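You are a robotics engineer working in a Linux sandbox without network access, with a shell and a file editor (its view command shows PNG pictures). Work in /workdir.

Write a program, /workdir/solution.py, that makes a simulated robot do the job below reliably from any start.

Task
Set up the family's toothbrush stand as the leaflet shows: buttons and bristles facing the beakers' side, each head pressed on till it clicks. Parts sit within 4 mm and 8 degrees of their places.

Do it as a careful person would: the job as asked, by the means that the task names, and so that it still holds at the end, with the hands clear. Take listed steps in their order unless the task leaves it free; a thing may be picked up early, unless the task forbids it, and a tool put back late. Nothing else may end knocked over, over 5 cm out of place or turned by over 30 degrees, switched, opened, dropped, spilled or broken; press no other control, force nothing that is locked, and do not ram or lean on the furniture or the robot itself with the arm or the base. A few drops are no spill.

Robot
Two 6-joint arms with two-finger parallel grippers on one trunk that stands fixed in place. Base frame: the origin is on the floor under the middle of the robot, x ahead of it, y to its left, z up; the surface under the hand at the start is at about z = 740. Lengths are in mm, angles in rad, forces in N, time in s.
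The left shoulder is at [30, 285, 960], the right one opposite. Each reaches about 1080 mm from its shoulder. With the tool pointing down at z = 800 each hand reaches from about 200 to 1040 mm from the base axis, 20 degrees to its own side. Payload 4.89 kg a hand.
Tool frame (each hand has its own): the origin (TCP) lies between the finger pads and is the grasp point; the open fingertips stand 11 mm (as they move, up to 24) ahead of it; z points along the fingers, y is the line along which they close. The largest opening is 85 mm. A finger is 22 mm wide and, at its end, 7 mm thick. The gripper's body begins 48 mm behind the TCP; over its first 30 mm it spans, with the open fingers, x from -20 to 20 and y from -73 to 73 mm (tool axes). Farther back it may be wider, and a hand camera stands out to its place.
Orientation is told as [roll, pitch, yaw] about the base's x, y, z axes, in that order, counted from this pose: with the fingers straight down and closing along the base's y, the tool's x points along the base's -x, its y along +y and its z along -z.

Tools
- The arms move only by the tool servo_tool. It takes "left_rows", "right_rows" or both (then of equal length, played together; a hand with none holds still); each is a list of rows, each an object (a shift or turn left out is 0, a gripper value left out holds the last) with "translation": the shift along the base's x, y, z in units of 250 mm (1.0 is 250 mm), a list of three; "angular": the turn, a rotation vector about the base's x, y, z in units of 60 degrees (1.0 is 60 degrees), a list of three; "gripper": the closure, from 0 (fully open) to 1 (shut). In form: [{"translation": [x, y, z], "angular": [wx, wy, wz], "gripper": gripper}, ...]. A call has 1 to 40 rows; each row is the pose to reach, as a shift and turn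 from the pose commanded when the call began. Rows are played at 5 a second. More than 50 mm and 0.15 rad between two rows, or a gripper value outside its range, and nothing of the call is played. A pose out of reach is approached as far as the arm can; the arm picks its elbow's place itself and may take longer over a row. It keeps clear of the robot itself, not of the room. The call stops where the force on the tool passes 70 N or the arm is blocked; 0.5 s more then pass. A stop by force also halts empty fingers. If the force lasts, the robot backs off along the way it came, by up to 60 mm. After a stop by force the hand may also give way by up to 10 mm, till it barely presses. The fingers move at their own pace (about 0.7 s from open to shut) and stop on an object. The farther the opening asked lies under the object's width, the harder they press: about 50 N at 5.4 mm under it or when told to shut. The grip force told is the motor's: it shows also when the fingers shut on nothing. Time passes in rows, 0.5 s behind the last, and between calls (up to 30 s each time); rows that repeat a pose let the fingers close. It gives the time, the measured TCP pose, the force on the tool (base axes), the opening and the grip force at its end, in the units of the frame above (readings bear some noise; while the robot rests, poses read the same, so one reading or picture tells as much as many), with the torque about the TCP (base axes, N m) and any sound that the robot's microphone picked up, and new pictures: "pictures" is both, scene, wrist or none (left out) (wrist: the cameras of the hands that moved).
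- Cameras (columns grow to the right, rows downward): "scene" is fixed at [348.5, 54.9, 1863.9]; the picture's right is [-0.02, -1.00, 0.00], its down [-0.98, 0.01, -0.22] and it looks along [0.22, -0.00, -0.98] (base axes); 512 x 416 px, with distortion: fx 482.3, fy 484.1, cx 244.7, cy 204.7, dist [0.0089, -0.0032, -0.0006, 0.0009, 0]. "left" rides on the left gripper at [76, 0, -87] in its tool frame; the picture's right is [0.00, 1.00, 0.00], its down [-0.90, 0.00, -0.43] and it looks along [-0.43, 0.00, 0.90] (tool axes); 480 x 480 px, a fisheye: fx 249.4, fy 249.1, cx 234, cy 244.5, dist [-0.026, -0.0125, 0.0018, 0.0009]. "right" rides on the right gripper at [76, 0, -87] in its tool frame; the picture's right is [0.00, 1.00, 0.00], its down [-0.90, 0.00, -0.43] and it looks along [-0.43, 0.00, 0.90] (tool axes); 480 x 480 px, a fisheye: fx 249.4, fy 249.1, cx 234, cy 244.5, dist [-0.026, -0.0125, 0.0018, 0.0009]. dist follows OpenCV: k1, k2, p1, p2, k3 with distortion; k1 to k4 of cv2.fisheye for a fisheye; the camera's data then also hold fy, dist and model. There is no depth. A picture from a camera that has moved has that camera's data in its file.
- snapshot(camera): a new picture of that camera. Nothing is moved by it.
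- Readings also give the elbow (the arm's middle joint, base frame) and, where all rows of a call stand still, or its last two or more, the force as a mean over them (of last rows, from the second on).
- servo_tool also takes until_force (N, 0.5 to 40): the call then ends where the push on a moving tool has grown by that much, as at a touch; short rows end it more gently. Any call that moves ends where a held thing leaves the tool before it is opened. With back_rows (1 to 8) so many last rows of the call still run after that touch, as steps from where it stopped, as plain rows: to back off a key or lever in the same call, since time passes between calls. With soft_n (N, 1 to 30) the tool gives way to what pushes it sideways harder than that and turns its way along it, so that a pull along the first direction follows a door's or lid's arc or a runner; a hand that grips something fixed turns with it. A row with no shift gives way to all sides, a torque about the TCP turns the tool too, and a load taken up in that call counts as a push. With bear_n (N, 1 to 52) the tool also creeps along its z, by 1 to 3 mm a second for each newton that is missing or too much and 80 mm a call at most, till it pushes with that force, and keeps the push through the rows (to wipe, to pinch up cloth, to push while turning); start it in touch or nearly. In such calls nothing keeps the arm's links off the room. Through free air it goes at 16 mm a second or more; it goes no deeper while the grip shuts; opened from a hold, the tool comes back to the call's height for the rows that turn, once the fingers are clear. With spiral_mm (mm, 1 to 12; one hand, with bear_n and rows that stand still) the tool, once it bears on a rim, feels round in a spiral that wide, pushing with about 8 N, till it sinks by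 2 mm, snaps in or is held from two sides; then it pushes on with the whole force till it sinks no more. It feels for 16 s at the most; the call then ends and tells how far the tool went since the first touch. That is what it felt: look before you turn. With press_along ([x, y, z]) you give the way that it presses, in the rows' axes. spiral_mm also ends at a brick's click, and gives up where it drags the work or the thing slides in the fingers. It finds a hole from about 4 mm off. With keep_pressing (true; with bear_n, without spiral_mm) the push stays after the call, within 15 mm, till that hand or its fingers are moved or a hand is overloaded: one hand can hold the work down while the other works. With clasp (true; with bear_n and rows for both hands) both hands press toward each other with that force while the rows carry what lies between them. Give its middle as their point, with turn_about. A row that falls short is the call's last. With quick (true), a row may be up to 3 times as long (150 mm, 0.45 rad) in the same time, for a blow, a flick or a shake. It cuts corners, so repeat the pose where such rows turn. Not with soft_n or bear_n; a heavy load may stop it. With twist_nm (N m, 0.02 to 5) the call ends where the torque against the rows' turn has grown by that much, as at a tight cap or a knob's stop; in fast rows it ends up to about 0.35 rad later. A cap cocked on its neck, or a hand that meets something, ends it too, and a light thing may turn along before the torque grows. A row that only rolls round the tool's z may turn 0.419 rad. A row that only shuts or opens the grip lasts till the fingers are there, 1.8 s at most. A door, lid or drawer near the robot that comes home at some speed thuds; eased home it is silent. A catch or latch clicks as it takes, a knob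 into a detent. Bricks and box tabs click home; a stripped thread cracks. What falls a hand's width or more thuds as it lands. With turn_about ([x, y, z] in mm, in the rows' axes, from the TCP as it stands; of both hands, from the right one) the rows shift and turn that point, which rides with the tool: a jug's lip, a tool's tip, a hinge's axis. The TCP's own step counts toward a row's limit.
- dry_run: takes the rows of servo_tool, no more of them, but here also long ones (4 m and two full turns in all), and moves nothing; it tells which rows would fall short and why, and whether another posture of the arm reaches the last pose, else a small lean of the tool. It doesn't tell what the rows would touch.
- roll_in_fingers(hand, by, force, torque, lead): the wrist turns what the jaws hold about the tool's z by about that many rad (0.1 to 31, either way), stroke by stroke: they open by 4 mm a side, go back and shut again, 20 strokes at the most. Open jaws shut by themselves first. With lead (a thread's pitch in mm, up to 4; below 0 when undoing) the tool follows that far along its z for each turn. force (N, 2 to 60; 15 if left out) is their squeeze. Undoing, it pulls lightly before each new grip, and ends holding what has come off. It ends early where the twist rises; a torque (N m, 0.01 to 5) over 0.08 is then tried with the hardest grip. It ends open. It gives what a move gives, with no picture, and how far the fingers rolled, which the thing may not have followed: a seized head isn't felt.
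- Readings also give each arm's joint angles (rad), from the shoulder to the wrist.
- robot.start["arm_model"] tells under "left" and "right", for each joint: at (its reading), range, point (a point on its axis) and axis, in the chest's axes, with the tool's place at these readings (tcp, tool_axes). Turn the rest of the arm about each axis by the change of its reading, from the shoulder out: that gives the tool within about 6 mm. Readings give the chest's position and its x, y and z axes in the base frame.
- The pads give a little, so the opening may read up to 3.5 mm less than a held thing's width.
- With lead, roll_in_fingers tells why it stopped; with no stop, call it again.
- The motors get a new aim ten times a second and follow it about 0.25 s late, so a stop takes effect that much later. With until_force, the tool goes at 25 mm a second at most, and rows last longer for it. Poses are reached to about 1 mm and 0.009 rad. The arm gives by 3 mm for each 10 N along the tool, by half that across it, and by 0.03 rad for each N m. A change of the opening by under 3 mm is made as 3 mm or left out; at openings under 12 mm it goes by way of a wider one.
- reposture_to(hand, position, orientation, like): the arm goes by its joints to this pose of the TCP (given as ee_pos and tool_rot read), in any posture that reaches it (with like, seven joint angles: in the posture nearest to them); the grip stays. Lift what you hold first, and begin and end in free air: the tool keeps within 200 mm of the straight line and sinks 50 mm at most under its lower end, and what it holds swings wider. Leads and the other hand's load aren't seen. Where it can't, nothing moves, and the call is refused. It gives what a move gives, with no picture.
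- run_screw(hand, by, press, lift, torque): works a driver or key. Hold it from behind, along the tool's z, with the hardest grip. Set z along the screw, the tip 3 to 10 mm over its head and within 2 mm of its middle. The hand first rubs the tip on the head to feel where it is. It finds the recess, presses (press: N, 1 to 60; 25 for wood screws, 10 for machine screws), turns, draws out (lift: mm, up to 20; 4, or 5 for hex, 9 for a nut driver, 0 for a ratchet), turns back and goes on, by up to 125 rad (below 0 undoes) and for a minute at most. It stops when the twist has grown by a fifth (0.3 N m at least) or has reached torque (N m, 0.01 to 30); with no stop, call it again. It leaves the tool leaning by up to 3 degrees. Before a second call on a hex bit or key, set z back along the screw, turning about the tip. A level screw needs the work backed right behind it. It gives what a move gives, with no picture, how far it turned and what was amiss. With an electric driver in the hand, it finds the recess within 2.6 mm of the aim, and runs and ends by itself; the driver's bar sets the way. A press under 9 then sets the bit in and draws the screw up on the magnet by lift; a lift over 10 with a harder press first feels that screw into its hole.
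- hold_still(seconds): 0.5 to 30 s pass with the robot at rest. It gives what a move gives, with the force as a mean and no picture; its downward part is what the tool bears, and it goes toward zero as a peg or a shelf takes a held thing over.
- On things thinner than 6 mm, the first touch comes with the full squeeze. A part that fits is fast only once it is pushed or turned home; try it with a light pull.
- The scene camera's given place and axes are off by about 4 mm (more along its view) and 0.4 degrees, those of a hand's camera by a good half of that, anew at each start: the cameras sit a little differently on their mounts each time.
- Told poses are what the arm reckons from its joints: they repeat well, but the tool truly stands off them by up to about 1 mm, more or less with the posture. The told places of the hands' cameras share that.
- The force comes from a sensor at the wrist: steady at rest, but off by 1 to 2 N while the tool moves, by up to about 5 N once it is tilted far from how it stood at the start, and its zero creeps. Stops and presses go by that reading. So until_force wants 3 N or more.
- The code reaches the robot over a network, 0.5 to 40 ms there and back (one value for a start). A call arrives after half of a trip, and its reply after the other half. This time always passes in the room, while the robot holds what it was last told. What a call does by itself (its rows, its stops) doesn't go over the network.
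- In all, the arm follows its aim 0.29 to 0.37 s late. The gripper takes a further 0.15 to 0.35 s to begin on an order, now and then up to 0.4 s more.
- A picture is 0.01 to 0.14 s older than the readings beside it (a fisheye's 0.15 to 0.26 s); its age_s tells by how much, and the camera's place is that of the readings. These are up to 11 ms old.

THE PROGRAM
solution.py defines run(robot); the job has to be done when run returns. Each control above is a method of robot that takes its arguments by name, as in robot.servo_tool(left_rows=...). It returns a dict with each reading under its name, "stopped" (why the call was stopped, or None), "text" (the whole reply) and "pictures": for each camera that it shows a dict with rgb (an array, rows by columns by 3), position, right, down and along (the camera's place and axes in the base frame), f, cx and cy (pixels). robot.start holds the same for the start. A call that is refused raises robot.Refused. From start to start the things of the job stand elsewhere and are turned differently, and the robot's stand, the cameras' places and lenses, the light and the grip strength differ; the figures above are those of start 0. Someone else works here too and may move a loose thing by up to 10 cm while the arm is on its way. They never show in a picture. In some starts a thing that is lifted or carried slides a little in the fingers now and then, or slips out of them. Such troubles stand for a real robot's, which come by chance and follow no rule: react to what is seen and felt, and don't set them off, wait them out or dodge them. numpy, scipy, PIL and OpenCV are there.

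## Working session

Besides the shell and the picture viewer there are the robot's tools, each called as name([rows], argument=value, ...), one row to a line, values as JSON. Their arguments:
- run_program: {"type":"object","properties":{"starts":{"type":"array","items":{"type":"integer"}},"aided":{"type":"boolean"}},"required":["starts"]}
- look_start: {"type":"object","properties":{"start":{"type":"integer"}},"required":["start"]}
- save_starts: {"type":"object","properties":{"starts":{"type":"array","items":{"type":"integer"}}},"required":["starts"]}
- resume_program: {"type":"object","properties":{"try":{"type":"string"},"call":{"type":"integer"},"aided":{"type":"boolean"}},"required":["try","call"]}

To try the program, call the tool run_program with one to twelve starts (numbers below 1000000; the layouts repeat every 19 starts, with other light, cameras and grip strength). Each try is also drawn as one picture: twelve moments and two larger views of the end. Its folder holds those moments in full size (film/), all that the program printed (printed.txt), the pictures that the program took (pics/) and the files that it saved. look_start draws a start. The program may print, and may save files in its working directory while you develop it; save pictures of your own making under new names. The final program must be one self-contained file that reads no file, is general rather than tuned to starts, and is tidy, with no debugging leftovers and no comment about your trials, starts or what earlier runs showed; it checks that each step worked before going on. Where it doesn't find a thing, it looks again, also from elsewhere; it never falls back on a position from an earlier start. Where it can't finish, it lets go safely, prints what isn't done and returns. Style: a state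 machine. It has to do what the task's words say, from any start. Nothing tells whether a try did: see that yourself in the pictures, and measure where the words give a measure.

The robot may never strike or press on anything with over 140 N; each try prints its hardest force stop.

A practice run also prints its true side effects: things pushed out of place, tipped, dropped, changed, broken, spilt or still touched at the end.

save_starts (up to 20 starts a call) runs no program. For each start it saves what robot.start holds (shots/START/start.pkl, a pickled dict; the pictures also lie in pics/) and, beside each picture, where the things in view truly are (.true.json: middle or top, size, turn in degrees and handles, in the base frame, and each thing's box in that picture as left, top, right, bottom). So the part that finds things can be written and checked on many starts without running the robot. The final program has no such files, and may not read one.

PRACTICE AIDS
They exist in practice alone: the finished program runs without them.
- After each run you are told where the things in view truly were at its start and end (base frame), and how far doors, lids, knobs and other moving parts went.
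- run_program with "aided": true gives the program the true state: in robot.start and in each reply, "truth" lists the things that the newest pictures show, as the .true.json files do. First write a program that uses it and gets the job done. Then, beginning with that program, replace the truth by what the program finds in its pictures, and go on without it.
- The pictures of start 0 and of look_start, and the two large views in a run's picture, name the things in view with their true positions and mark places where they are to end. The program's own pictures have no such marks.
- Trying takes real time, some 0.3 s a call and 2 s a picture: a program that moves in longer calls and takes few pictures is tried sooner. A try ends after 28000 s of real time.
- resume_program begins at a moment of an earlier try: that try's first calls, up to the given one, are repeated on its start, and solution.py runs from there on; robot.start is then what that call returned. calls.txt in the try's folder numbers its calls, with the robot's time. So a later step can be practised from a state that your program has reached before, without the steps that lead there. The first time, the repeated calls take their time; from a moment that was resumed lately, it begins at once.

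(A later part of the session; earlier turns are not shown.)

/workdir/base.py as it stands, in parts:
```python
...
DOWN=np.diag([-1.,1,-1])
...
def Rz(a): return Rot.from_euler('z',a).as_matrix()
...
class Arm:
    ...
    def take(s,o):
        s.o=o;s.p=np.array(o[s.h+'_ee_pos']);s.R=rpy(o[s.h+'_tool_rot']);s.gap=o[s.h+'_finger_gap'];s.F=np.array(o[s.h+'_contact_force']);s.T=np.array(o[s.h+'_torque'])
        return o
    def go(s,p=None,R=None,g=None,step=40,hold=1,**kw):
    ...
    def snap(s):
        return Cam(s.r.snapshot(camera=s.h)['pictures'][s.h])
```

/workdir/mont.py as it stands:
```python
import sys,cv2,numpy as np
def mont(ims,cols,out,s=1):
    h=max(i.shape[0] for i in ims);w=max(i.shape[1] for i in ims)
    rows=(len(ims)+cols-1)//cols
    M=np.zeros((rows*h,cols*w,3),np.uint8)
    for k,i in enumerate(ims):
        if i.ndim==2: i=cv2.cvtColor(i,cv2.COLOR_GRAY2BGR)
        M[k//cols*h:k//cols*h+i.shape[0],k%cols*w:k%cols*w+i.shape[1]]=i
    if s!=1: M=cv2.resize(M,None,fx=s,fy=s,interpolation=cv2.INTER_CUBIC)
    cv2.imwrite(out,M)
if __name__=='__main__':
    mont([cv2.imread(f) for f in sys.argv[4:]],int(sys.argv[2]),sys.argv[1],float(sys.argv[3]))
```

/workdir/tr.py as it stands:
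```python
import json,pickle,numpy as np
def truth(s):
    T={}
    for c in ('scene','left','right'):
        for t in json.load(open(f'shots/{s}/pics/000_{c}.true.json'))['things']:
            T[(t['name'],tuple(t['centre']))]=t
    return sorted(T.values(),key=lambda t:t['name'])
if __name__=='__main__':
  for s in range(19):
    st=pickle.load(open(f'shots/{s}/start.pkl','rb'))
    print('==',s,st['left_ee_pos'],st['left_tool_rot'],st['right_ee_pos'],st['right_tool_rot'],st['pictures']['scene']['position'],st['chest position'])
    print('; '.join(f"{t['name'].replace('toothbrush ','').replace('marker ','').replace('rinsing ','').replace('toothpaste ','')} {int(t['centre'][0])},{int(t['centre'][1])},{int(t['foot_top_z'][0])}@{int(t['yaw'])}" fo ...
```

View /workdir/v/a.png

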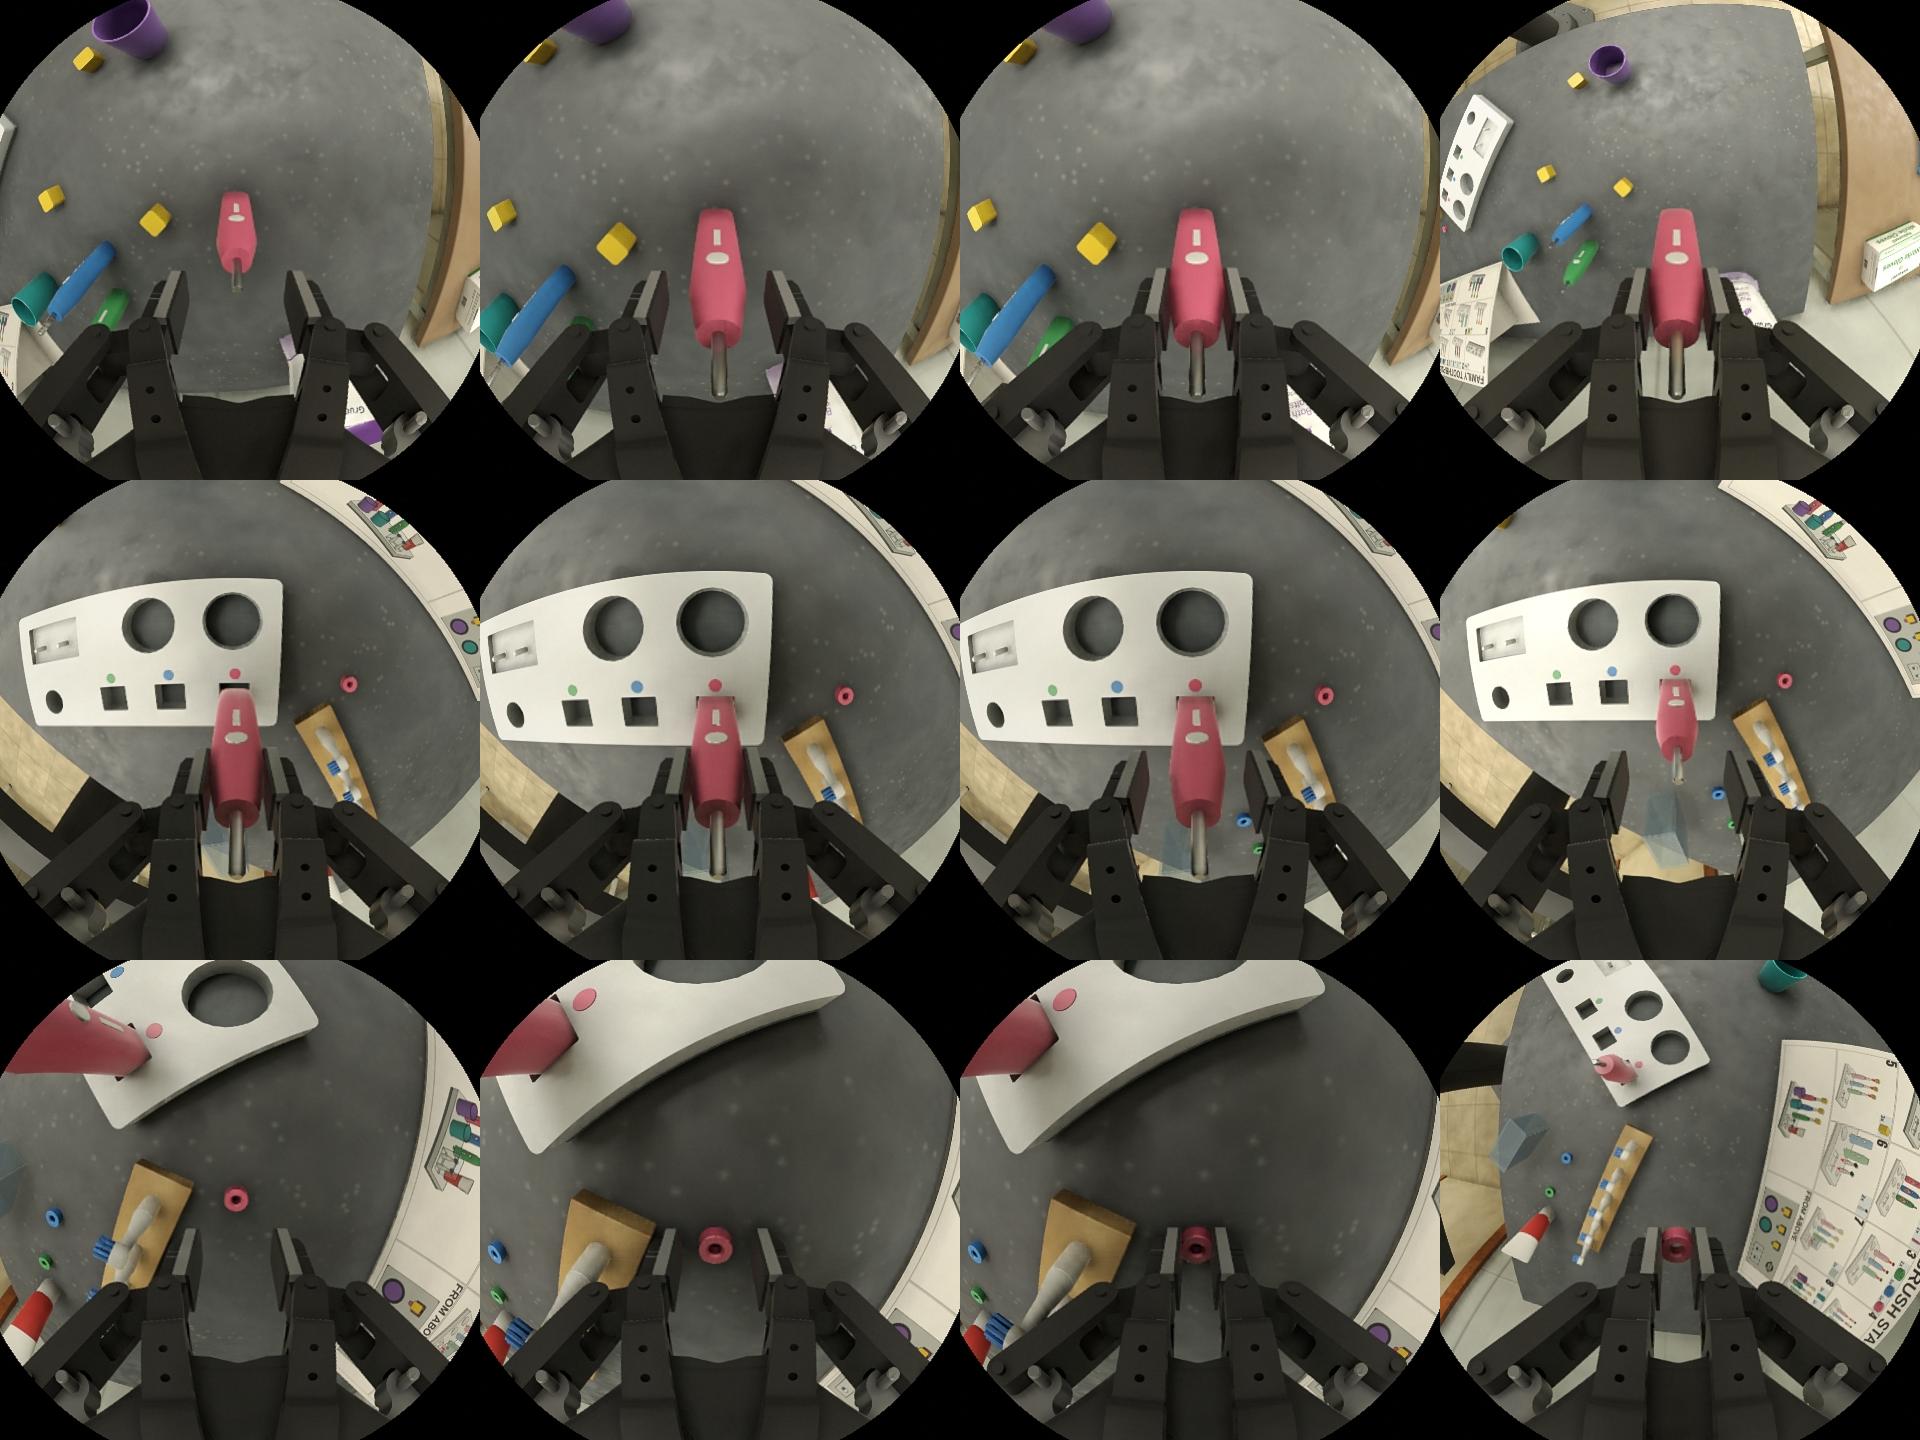

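View /workdir/v/b.png

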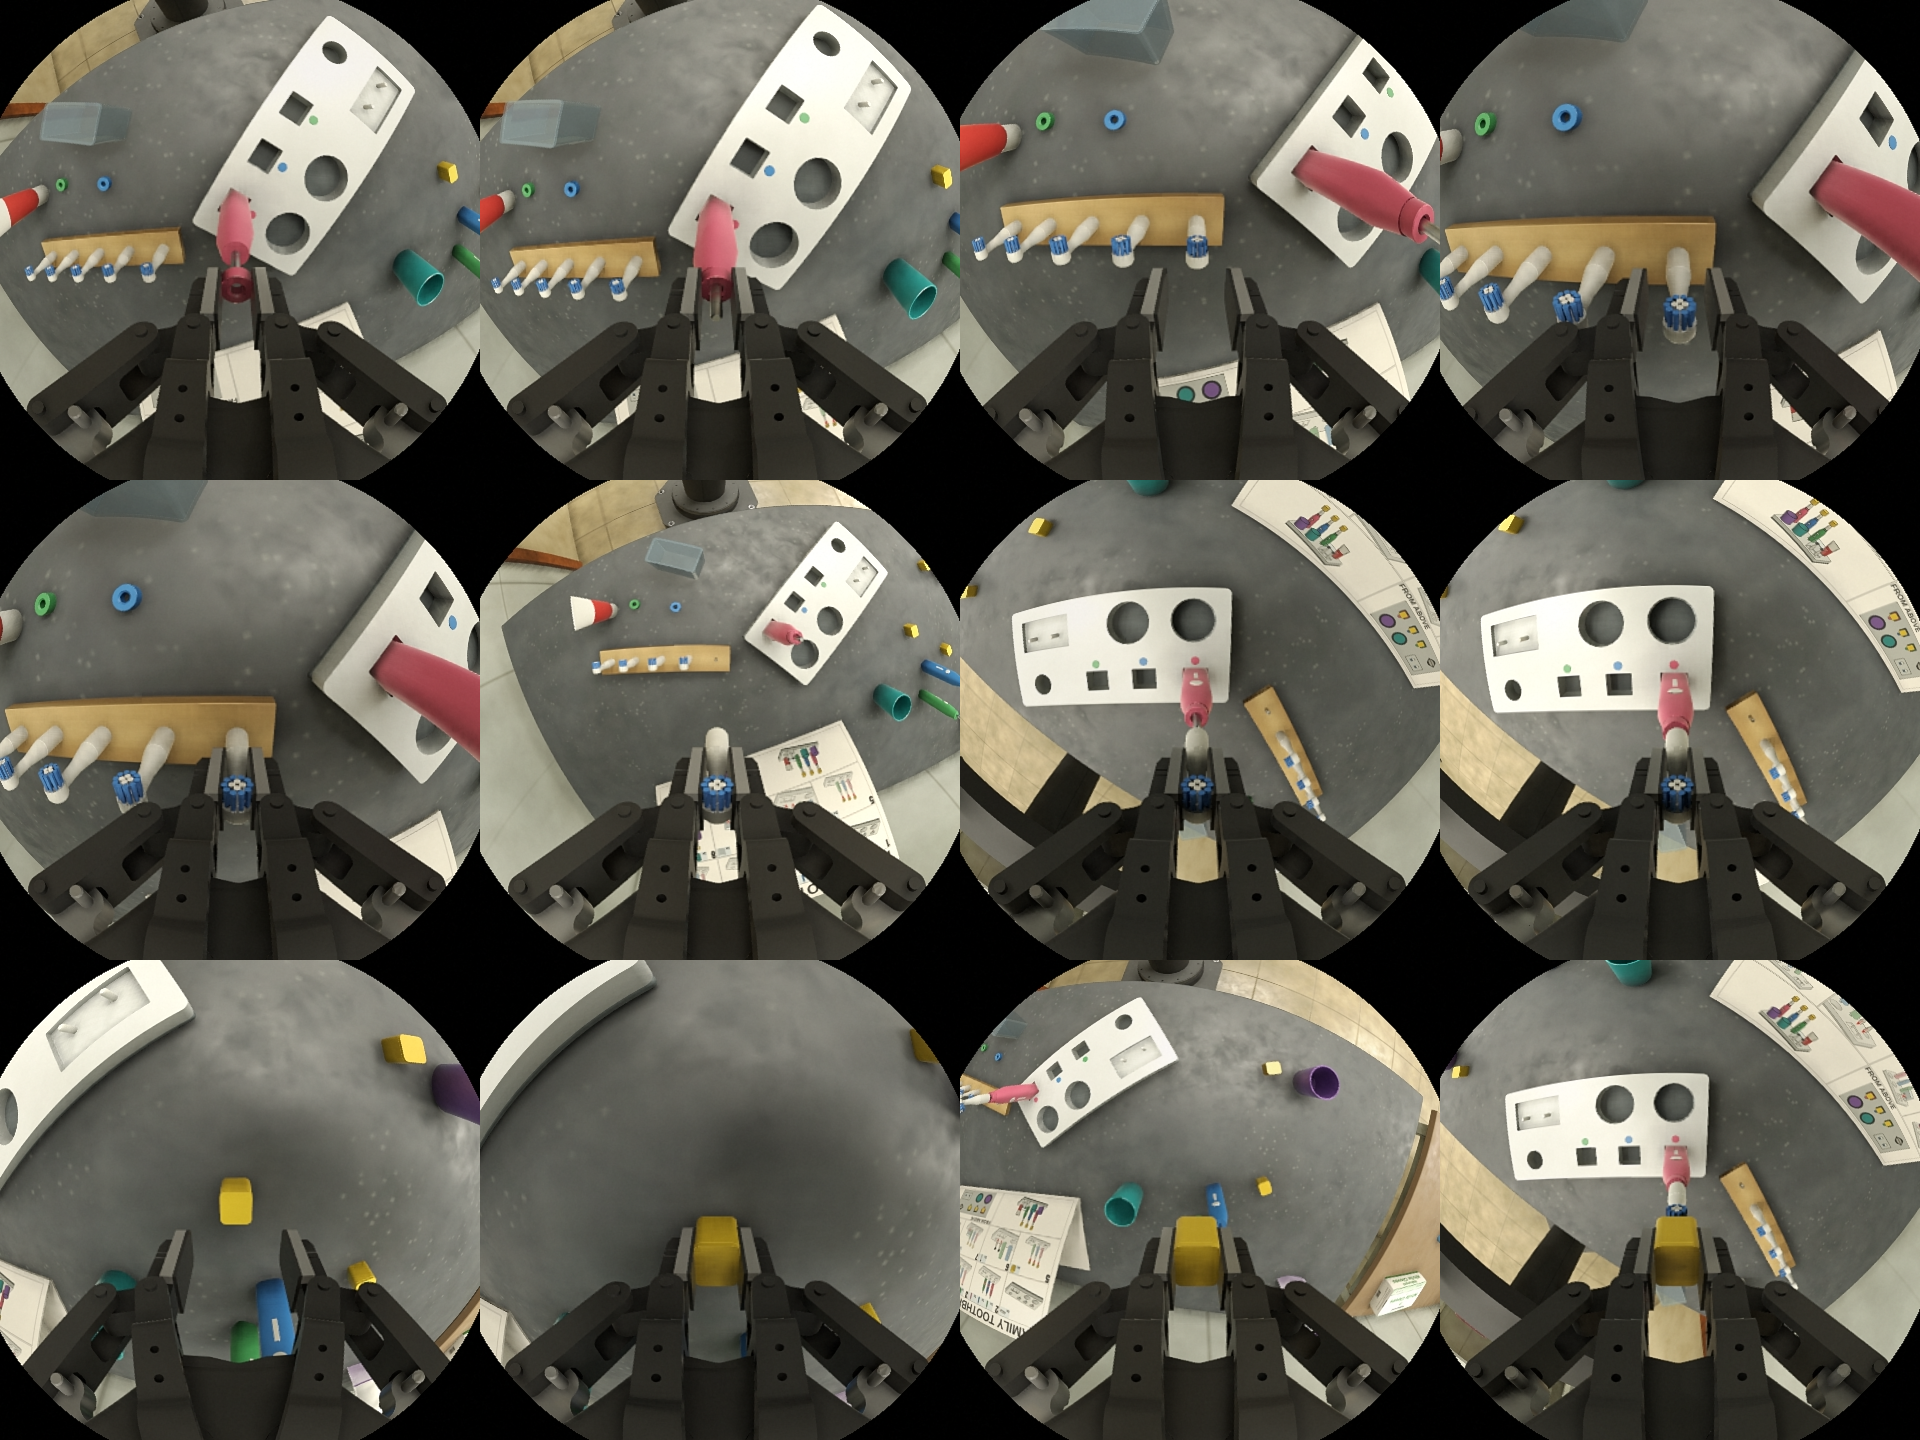

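```bash
cd /workdir && python tr.py | cut -c1-900 | head -60
```

```text
== 0 [615.0, 159.5, 1001.3] [0.0, -0.002, -0.002] [664.3, -307.5, 1076.7] [-0.002, 0.0, 0.0] [ 348.5   54.9 1863.9] [-0.1, -0.0, 959.8]
blue ring 571,-188,740@-80; blue handle 784,321,740@-64; brush head 672,-148,754@-106; brush head 659,-192,754@-106; clear hood 499,-159,740@54; green ring 541,-253,740@99; green handle 855,312,740@-106; head cover 547,361,740@25; head cover 695,267,740@-77; head cover 752,406,740@123; pink ring 734,-137,740@141; pink handle 751,493,740@-99; purple beaker 548,429,740@78; red tube 534,-300,740@-10; teal beaker 824,171,740@-137; stand 612,58,740@129
== 1 [642.3, 76.3, 1009.9] [0.0, 0.0, 0.0] [551.7, -390.4, 1051.5] [-0.001, 0.0, 0.0] [ -19.9  428.1 2035.7] [0.0, 0.2, 960.0]
blue ring 533,-148,740@156; blue handle 742,120,740@-68; brush head 619,-269,754@-90; brush head 619,-315,754@-90; clear hood 714,-282,740@-150; green ring 686,-505,740@128; green handle 775,240,740@-122; head cover 687,279,740@-173; head cover 444,6,740@-85; head cover 697,412,740@-156; pink ring 512,-439,740@-62; pink handle 734,351,740@-51; purple beaker 584,331,740@101; red tube 764,-73,740@-147; teal beaker 494,397,740@-108; stand 590,50,740@70
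== 2 [550.2, 228.3, 1092.7] [0.0, 0.0, 0.0] [661.4, -360.2, 1091.0] [-0.004, -0.002, 0.0] [ 227.4   22.7 1846.7] [-0.1, -0.2, 960.2]
blue ring 761,-59,740@-168; blue handle 780,239,740@-88; brush head 614,-183,754@-88; brush head 616,-229,754@-88; clear hood 758,-330,740@90; green ring 526,-240,740@55; green handle 614,210,740@-62; head cover 619,259,740@115; head cover 661,210,740@17; head cover 545,320,740@47; pink ring 752,-462,740@25; pink handle 768,409,740@-108; purple beaker 863,320,740@-105; red tube 504,48,740@105; teal beaker 537,388,740@-94; stand 771,94,740@177
== 3 [613.4, 215.2, 1071.8] [0.0, 0.0, -0.002] [668.9, -363.4, 1081.0] [-0.005, 0.0, 0.0] [ -84.9  601.3 1155.9] [0.0, -0.1, 960.0]
blue ring 632,-421,740@41; blue handle 742,198,740@-80; brush head 821,-190,754@-117; brush head 801,-231,754@-117; clear hood 584,-351,740@90; green ring 598,-91,740@157; green handle 989,298,740@-59; head cover 591,448,740@-48; head cover 619,159,740@129; head cover 768,356,740@-96; pink ring 612,116,740@174; pink handle 924,318,740@-84; purple beaker 835,233,740@-14; red tube 606,-133,740@179; teal beaker 609,348,740@161; stand 746,-1,740@-90
== 4 [551.5, 252.9, 1042.8] [0.0, -0.002, 0.0] [649.4, -331.4, 1019.5] [0.0, 0.0, 0.0] [ 176.4   53.9 1847.5] [0.0, -0.0, 959.8]
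blue ring 485,122,740@-180; blue handle 772,141,740@-95; brush head 546,-135,754@-95; brush head 541,-181,754@-95; clear hood 445,-123,740@-20; green ring 598,-137,740@-28; green handle 785,260,740@-92; head cover 574,283,740@164; head cover 706,289,740@98; head cover 720,372,740@-82; pink ring 442,-22,740@75; pink handle 702,441,740@-83; purple beaker 455,209,740@89; red tube 463,-222,740@-125; teal beaker 411,299,740@-69; stand 627,80,740@106
== 5 [622.8, 204.9, 1068.3] [0.0, -0.002, 0.0] [671.0, -352.8, 1055.3] [-0.004, -0.002, 0.0] [ 324.7  175.9 1837.9] [0.0, 0.0, 960.1]
blue ring 458,-52,740@37; blue handle 623,390,740@-85; brush head 635,-103,754@-104; brush head 623,-147,754@-104; clear hood 766,-249,740@-130; green ring 618,-361,740@-22; green handle 676,379,740@-109; head cover 898,484,740@165; head cover 469,307,740@-100; head cover 579,291,740@-156; pink ring 531,-38,740@-130; pink handle 842,459,740@-101; purple beaker 483,184,740@-152; red tube 552,27,740@-17; teal beaker 546,415,740@180; stand 767,66,740@86
== 6 [587.6, 84.8, 1049.2] [0.0, 0.002, 0.0] [552.8, -418.7, 1011.3] [-0.002, 0.0, 0.002] [ 417.3  859.8 1435.1] [0.1, 0.0, 959.8]
blue ring 844,-448,740@-149; blue handle 936,134,740@-88; brush head 700,-209,754@-104; brush head 689,-254,754@-104; clear hood 797,-289,740@6; green ring 583,-394,740@-33; green handle 816,332,740@-62; head cover 559,304,740@-104; head cover 636,499,740@115; head cover 693,495,740@130; pink ring 589,-218,740@-127; pink handle 923,375,740@-110; purple beaker 530,86,740@-126; red tube 767,-190,740@84; teal beaker 932,205,740@-121; stand 718,19,740@-59
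== 7 [613.3, 159.6, 1083.1] [0.0, 0.0, 0.0] [547.4, -368.8, 1060.9] [-0.003, -0.001, 0.0] [ 200.9 -113.  1869.2] [0.0, 0.2, 959.9]
blue ring 845,-304,740@105; blue handle 732,219,740@-116; brush head 715,-206,754@-86; brush head 718,-252,754@-86; clear hood 504,-161,740@-108; green ring 489,-388,740@137; green handle 670,320,740@-122; head cover 488,231,740@55; head cover 518,45,740@-173; head cover 874,365,740@154; pink ring 493,-58,740@-140; pink handle 765,360,740@-63; purple beaker 659,454,740@116; red tube 585,-254,740@4; teal beaker 489,305,740@110; stand 653,2,740@102
== 8 [627.4, 276.7, 1053.5] [0.0, 0.0, -0.002] [587.7, -277.1, 1074.2] [0.0, 0.0, 0.0] [ 432.7  873.5 1365.8] [-0.1, -0.1, 959.9]
blue ring 790,-196,740@-63; blue handle 900,295,740@-110; brush head 701,-151,754@-90; brush head 701,-197,754@-90; clear hood 841,-135,740@-2; green ring 756,-339,740@61; green handle 799,404,740@-84; head cover 757,319,740@-126; head cover 941,419,740@58; head cover 597,306,740@-116; pink ring 859,-88,740@-166; pink handle 790,457,740@-111; purple beaker 885,519,740@1; red tube 591,-201,740@-90; teal beaker 717,415,740@14; stand 737,110,740@103
== 9 [551.4, 101.0, 1080.0] [0.0, 0.0, 0.0] [639.0, -461.9, 1092.6] [0.0, -0.002, -0.001] [ 292.    90.6 1873.6] [-0.0, 0.0, 959.8]
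blue ring 460,-306,740@-50; blue handle 780,225,740@-68; brush head 655,-185,754@-94; brush head 651,-231,754@-94; clear hood 528,-249,740@171; green ring 565,-390,740@-101; green handle 874,257,740@-73; head cover 502,415,740@88; head cover 805,435,740@-73; head cover 523,314,740@-21; pink ring 763,-174,740@-72; pink handle 885,321,740@-72; purple beaker 791,36,740@67; red tube 741,-344,740@46; teal beaker 549,541,740@101; stand 592,22,740@-113
== 10 [605.3, 178.8, 1028.0] [0.0, -0.002, -0.002] [527.4, -190.0, 1022.7] [0.0, -0.002, -0.002] [ 171.4  820.1 1386.5] [0.2, 0.1, 960.0]
blue ring 463,-185,740@-34; blue handle 642,341,740@-90; brush head 700,-112,754@-104; brush head 689,-157,754@-104; clear hood 648,-416,740@34; green ring 462,-36,740@-124; green handle 770,400,740@-48; head cover 510,48,740@-52; head cover 560,239,740@-14; head cover 463,212,740@-133; pink ring 578,167,740@171; pink handle 731,459,740@-53; purple beaker 501,499,740@-111; red tube 573,-199,740@-68; teal beaker 646,500,740@-163; stand 717,89,740@-108
== 11 [524.1, 346.4, 1052.1] [0.0, 0.002, 0.0] [606.0, -136.1, 1022.4] [0.002, 0.0, -0.002] [  -8.7   13.1 1502.1] [-0.2, -0.0, 960.1]
blue ring 472,-288,740@-57; blue handle 666,382,740@-66; brush head 471,44,754@-81; brush head 478,-1,754@-81; clear hood 552,-251,740@148; green ring 407,-59,740@77; green handle 776,374,740@-114; head cover 393,241,740@-60; head cover 542,416,740@126; head cover 833,543,740@62; pink ring 519,214,740@92; pink handle 640,466,740@-86; purple beaker 459,425,740@104; red tube 682,39,740@101; teal beaker 622,572,740@129; stand 768,219,740@11
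== 12 [552.7, 91.8, 1041.6] [0.0, 0.0, 0.0] [528.3, -359.6, 1047.1] [0.0, 0.0, 0.0] [ 308.2  758.7 1488.1] [-0.1, -0.2, 959.9]
blue ring 831,-283,740@58; blue handle 722,141,740@-129; brush head 598,-183,754@-94; brush head 595,-229,754@-94; clear hood 497,-420,740@141; green ring 718,-229,740@17; green handle 716,377,740@-121; head cover 527,410,740@-163; head cover 435,355,740@-38; head cover 459,140,740@-57; pink ring 745,-441,740@52; pink handle 725,438,740@-114; purple beaker 629,422,740@113; red tube 757,81,740@164; teal beaker 483,236,740@-101; stand 585,10,740@-98
== 13 [662.6, 274.4, 1000.6] [0.0, 0.0, 0.0] [520.5, -207.7, 1077.3] [0.0, 0.0, 0.0] [ 527.7 -306.1 1844.3] [0.1, 0.1, 960.0]
blue ring 967,-117,740@-57; blue handle 917,280,740@-74; brush head 775,-169,754@-97; brush head 769,-214,754@-97; clear hood 887,-128,740@73; green ring 655,-279,740@150; green handle 806,297,740@-66; head cover 682,223,740@-152; head cover 623,44,740@43; head cover 744,408,740@83; pink ring 911,-267,740@165; pink handle 714,299,740@-68; purple beaker 627,152,740@-5; red tube 651,-35,740@-105; teal beaker 645,422,740@-79; stand 893,104,740@-27
== 14 [535.8, 163.4, 1022.7] [0.0, -0.002, -0.004] [658.2, -276.2, 1031.0] [0.0, 0.0, 0.0] [-262.8 1057.8 1288.6] [-0.1, -0.0, 960.0]
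blue ring 785,-240,740@-17; blue handle 666,357,740@-81; brush head 576,-180,754@-71; brush head 591,-224,754@-71; clear hood 834,-247,740@-84; green ring 488,-205,740@28; green handle 789,419,740@-94; head cover 513,280,740@-170; head cover 554,354,740@-156; head cover 932,456,740@-102; pink ring 501,203,740@-119; pink handle 819,321,740@-113; purple beaker 536,474,740@112; red tube 775,-134,740@7; teal beaker 502,131,740@-29; stand 711,79,740@53
== 15 [408.3, 584.1, 1038.1] [0.0, 0.0, 0.0] [549.8, -328.7, 999.0] [0.0, 0.0, 0.0] [ 287.3  976.8 1939.7] [-0.0, -0.1, 959.9]
blue ring 736,-252,740@45; blue handle 919,219,740@-122; brush head 879,-128,754@-118; brush head 858,-169,754@-118; clear hood 974,-196,740@-175; green ring 624,-363,740@21; green handle 855,243,740@-76; head cover 632,-48,740@-55; head cover 799,330,740@151; head cover 841,167,740@-22; pink ring 694,-264,740@37; pink handle 1007,341,740@-94; purple beaker 931,292,740@-170; red tube 879,-11,740@-95; teal beaker 643,340,740@-45; stand 737,63,740@-88
== 16 [608.1, 186.7, 1048.0] [0.0, -0.002, 0.0] [571.9, -307.7, 1006.7] [0.0, 0.002, -0.002] [ 443.4 -612.1 1665.1] [0.1, 0.1, 959.9]
blue ring 770,-271,740@-15; blue handle 766,225,740@-132; brush head 715,-225,754@-89; brush head 715,-271,754@-89; clear hood 880,-188,740@-178; green ring 786,13,740@-171; green handle 965,242,740@-109; head cover 665,403,740@72; head cover 914,251,740@125; head cover 603,286,740@-7; pink ring 670,-151,740@-114; pink handle 819,442,740@-98; purple beaker 738,360,740@146; red tube 809,-38,740@104; teal beaker 934,393,740@-14; stand 650,36,740@99
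== 17 [569.2, 202.6, 1006.2] [0.0, -0.002, 0.0] [597.0, -268.1, 1041.7] [0.0, -0.002, 0.0] [ 350.9 -159.7 1858. ] [-0.1, -0.0, 960.0]
blue ring 770,-292,740@-49; blue handle 679,160,740@-72; brush head 490,-90,754@-112; brush head 473,-133,754@-112; clear hood 574,-128,740@122; green ring 780,-87,740@124; green handle 600,282,740@-50; head cover 586,187,740@-140; head cover 588,353,740@69; head cover 515,362,740@-143; pink ring 713,-66,740@83; pink handle 722,416,740@-91; purple beaker 646,466,740@-126; red tube 756,173,740@-91; teal beaker 467,244,740@-166; stand 600,33,740@-179
== 18 [523.1, 202.3, 1059.5] [0.0, 0.0, 0.0] [633.3, -306.3, 1087.9] [-0.002, 0.0, 0.0] [ 472.1  -58.7 1856.2] [-0.0, -0.1, 959.9]
blue ring 738,-322,740@-40; blue handle 746,340,740@-115; brush head 667,-110,754@-55; brush head 694,-147,754@-55; clear hood 645,-365,740@-118; green ring 862,10,740@-63; green handle 664,444,740@-98; head cover 883,160,740@85; head cover 835,419,740@-158; head cover 723,439,740@143; pink ring 531,151,740@15; pink handle 907,480,740@-53; purple beaker 868,321,740@108; red tube 578,-140,740@-13; teal beaker 580,345,740@147; stand 663,134,740@-77
```

```bash
cd /workdir && python mont.py v/a.png 5 0.75 $(for s in $(seq 0 18); do echo shots/$s/pics/000_scene.png; done); cat runs/009_start0/calls.txt | head -30 | cut -c1-200
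```

```text
1 1.5 s servo_tool
2 5.4 s servo_tool
3 5.4 s snapshot
4 8.9 s servo_tool
5 9.0 s snapshot
6 11.4 s servo_tool
7 11.5 s snapshot
8 15.2 s servo_tool
9 20.1 s servo_tool
10 21.6 s servo_tool
11 23.4 s servo_tool
12 24.7 s servo_tool
13 26.0 s servo_tool
14 28.1 s servo_tool
15 29.4 s servo_tool
16 30.9 s servo_tool
17 33.9 s servo_tool
18 35.2 s servo_tool
19 37.5 s servo_tool
20 40.4 s servo_tool
21 42.7 s servo_tool
22 45.4 s servo_tool
23 47.7 s servo_tool
24 52.1 s servo_tool
25 54.2 s servo_tool
26 55.9 s servo_tool
27 57.0 s servo_tool
28 58.3 s servo_tool
29 59.8 s servo_tool
30 60.9 s servo_tool
```

View /workdir/v/a.png

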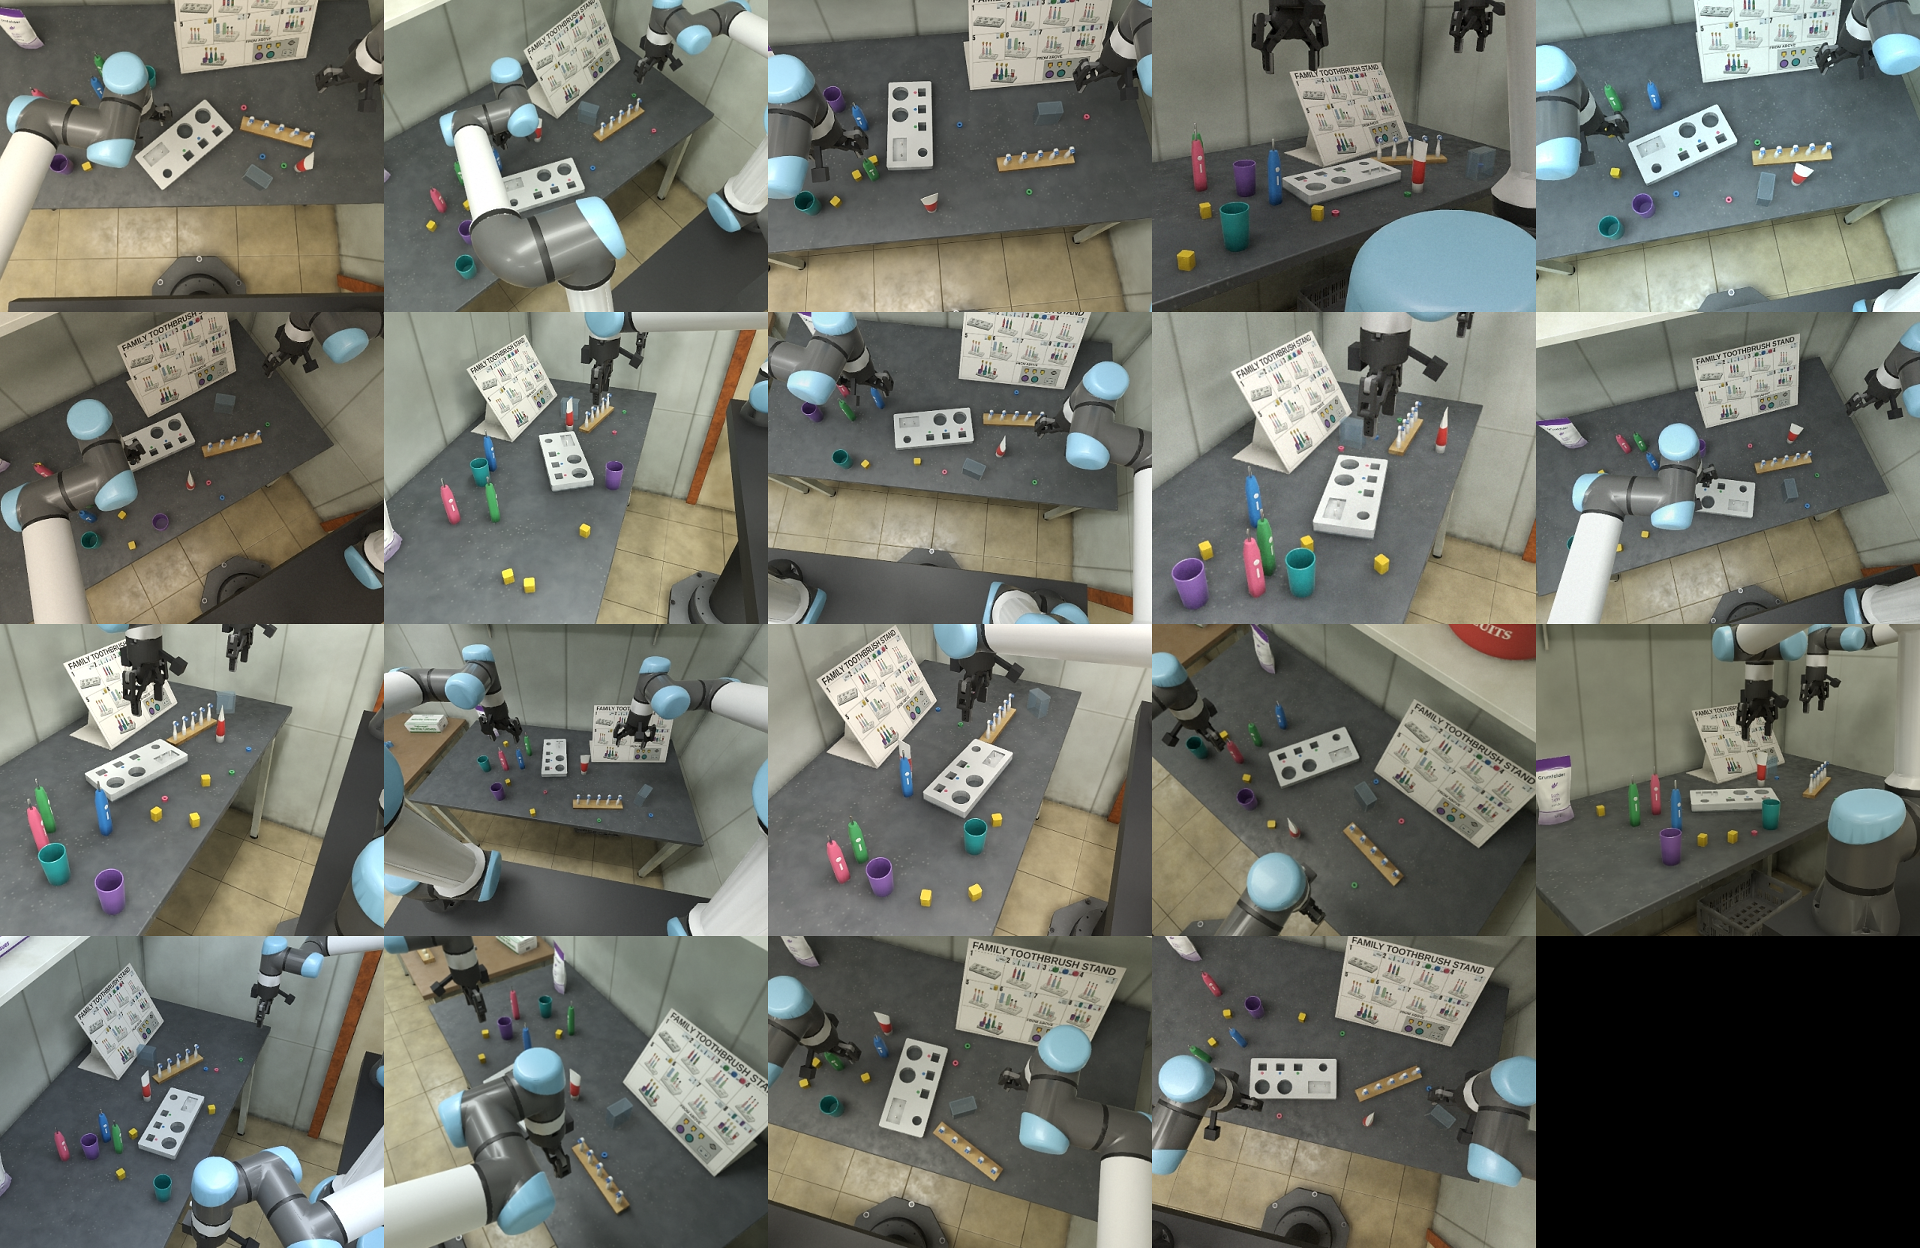

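```bash
cd /workdir && cat > t2.py <<'EOF'
def run(robot):
    np.set_printoptions(precision=1,suppress=True,linewidth=200)
    L=Arm(robot,'left');Q=Arm(robot,'right')
    key=int(round(robot.start['left_ee_pos'][0]*10))
    tool=lambda d:Rz(np.radians(d))@DOWN
    things={}
    def note(o):
        for t in o.get('truth',[]): things[t['name']]=t
    note(robot.start)
    def both(pl,pr,yl=0,yr=0,pic='wrist'):
        D=[(np.array(p,float)-A.p,Rot.from_matrix(tool(y)@A.R.T).as_rotvec()) for A,p,y in ((L,pl,yl),(Q,pr,yr))]
        n=int(max(max(1,np.ceil(np.linalg.norm(d)/48),np.ceil(np.linalg.norm(w)/.145)) for d,w in D))
        rows=[[dict(translation=list(d*min(1,(k+1)/n)/250),angular=list(w*min(1,(k+1)/n)/(np.pi/3))) for k in range(n+2)] for d,w in D]
        o=robot.servo_tool(left_rows=rows[0],right_rows=rows[1],pictures=pic);L.take(o);Q.take(o);note(o)
        if o['stopped']:print(o['stopped'])
    H=1110
    both([*L.p[:2],H],[*Q.p[:2],H],pic='none')
    both([590,440,H],[590,-110,H]);both([790,440,H],[790,-110,H]);both([790,150,H],[790,-380,H]);both([590,150,H],[590,-380,H])
    st=things['toothbrush stand'];c=np.array([min(st['centre'][0],740),st['centre'][1],1030])
    both(c,[450,-400,H],-90,pic='none');L.snap();L.go(R=tool(-10),hold=0);L.go(R=tool(70),hold=2,step=48,pictures='wrist');Q.take(L.o)
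    both([450,400,H],[450,-400,H],pic='none');both([450,400,H],c,0,-60,pic='none');Q.snap();Q.go(R=tool(20),hold=0);Q.go(R=tool(100),hold=2,pictures='wrist');L.take(Q.o)
    both([450,400,H],[520,-380,H],pic='none')
    S=np.array([612.29,58.17,0]);sy=np.radians(129.41)
    W=lambda x,y,z:S+Rz(sy)@[x,y,z]
    def say(t,A=L):
        o=A.o;extra=[l[:250] for l in o['text'].split('\n') if not l.startswith(('left','right','chest','t:','pic','stopped in'))]
        print(t,Rz(-sy)@(A.p-S),'F',Rz(-sy)@A.F,'gap',A.gap,o[A.h+'_grip_force'],extra or '','STOP' if o['stopped'] else '',[k for k in o if 'sound' in k] or '')
    def tru(n):
        o=robot.snapshot(camera='scene')
        print([(t['name'][-9:],(Rz(-sy)@(t['centre']-S)).round(1).tolist(),t['yaw'],t['tilt'],t['foot_top_z']) for t in o['truth'] if any(k in t['name'] for k in n) and np.linalg.norm((t['centre']-S)[:2])<160])
    def pick(p,yaw,op,g=0,hi=1060,A=L):
        A.go([A.p[0],A.p[1],hi],hold=0);A.go([p[0],p[1],hi],tool(yaw),g=1-op/85,hold=1)
        A.go(p,hold=2);A.go(g=1-g/85,hold=5);say('grip',A)
        A.go([p[0],p[1],hi],hold=0)
    def lower(z,f=8,t='lower',A=L):
        A.go([A.p[0],A.p[1],z],until_force=f,step=5,hold=0);say(t,A)
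    def release(op,hi=1060,A=L):
        A.go(g=1-op/85,hold=4);A.go(A.p+[0,0,50],hold=2);A.snap();A.go([A.p[0],A.p[1],hi])
    def offs(x,y,z0,z1,yaw,tests):
        for dx,dy,a in tests:
            L.go(W(x+dx,y+dy,z0),tool(yaw+a),hold=2);lower(z1,4,f'off {dx} {dy} {a}');L.go([L.p[0],L.p[1],z0])
        L.go(W(x,y,z0),tool(yaw),hold=2)
    tubes={6133:(0,5),6274:(0,18),6053:(90,5),5515:(90,18),5514:(0,28)}
    if key in tubes:
        a,f=tubes[key];t=things['red toothpaste tube'];yaw=(t['yaw']+a+90)%180-90
        p=np.r_[t['centre'][:2],840]
        Q.go([p[0],p[1],1000],tool(yaw),g=1-(64 if a else 44)/85,hold=2);Q.go(p+[0,0,60],hold=2,pictures='wrist');Q.go(p,hold=2)
        g=52.5 if a else 25
        while g>8:
            Q.go(g=1-g/85,hold=3);print('ask',g,Q.gap,Q.o['right_grip_force'],Q.F)
            if Q.o['right_grip_force']>f:break
            g-=3.1
        Q.snap();Q.go(p+[0,0,80],hold=2,pictures='wrist');say('lift',Q);Q.go(p+[0,0,10]);lower(835,4,A=Q);release(64 if a else 44,A=Q)
    if key!=6150:return
    Y=-140.59
    pick([751,493,858],-9,50)
    L.go(W(-105,38,1060),tool(Y));L.go(W(-105,38,895),hold=2);lower(850,5);release(36)
    pick([734,-137,765],-60,36,hi=1000)
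    L.go(W(-105,38,1000),tool(-20));L.go(W(-105,38,936),hold=2);lower(890,5);release(30,hi=1000)
    pick([672+3*.96,-148-3*.28,806],-16,30,hi=1020)
    L.go(W(-105,38,1020),tool(Y));L.go(W(-105,38,966),hold=2);L.go(W(-105,38,946),step=4,hold=2);say('on')
    for k in range(14):
        L.take(robot.servo_tool(left_rows=[dict(translation=[0,0,-2/250])]*2));say('press')
        if L.F[2]>48 or 'click' in L.o['text']:break
    print(L.o['text'][-600:])
    L.take(robot.servo_tool(left_rows=[dict(translation=[0,0,max(0,L.F[2])*.3/250])]*2));say('back')
    L.take(robot.servo_tool(left_rows=[dict(translation=[0,0,2/250])]*2));say('pull')
    L.take(robot.servo_tool(left_rows=[dict(translation=[0,0,-2/250])]*2));say('back')
    release(30);tru(['pink','head'])
    pick([695,267,770],13,45)
    L.go(W(-105,34.5,1060),tool(Y))
    offs(-105,33.4,992,975,Y,[(0,0,0),(0,-1.5,0),(0,1.5,0),(1.5,0,0),(-2.5,0,0),(0,-3,0),(0,3,0),(0,0,8)])
    lower(950,5)
    if L.p[2]>975:
        L.go(W(-105,33.4,975),until_force=15,step=3,hold=0);say('harder');lower(950,15)
    L.snap();release(40);tru(['pink','head'])
    pick([659+3*.96,-192-3*.28,806],-16,30,hi=1040)
    L.go(W(70,-25,1040),tool(Y));L.go(W(70,-25,840),hold=2)
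    L.go(W(70,-25,815),step=4,hold=2);say('on')
    for k in range(6):
        L.take(robot.servo_tool(left_rows=[dict(translation=[0,0,-2/250])]*2));say('press')
        if L.F[2]>25:break
    L.take(robot.servo_tool(left_rows=[dict(translation=[0,0,max(0,L.F[2])*.3/250])]*2));say('back')
    release(30);tru(['head'])
    pick([499,-159,812],-126,65,g=37)
    L.go(W(88,-30,1060),tool(-50.59));L.go(W(88,-30,915),hold=2);L.go(W(88,-30,852),hold=2)
    offs(88,-30,850,832,-50.59,[(0,0,0),(1.5,0,0),(0,1.5,0),(-2.5,0,0),(0,-2.5,0),(0,0,3)])
    lower(820,5);release(60);tru(['hood','head'])
EOF
cat base.py t2.py > solution.py
```

```text
(no output)
```

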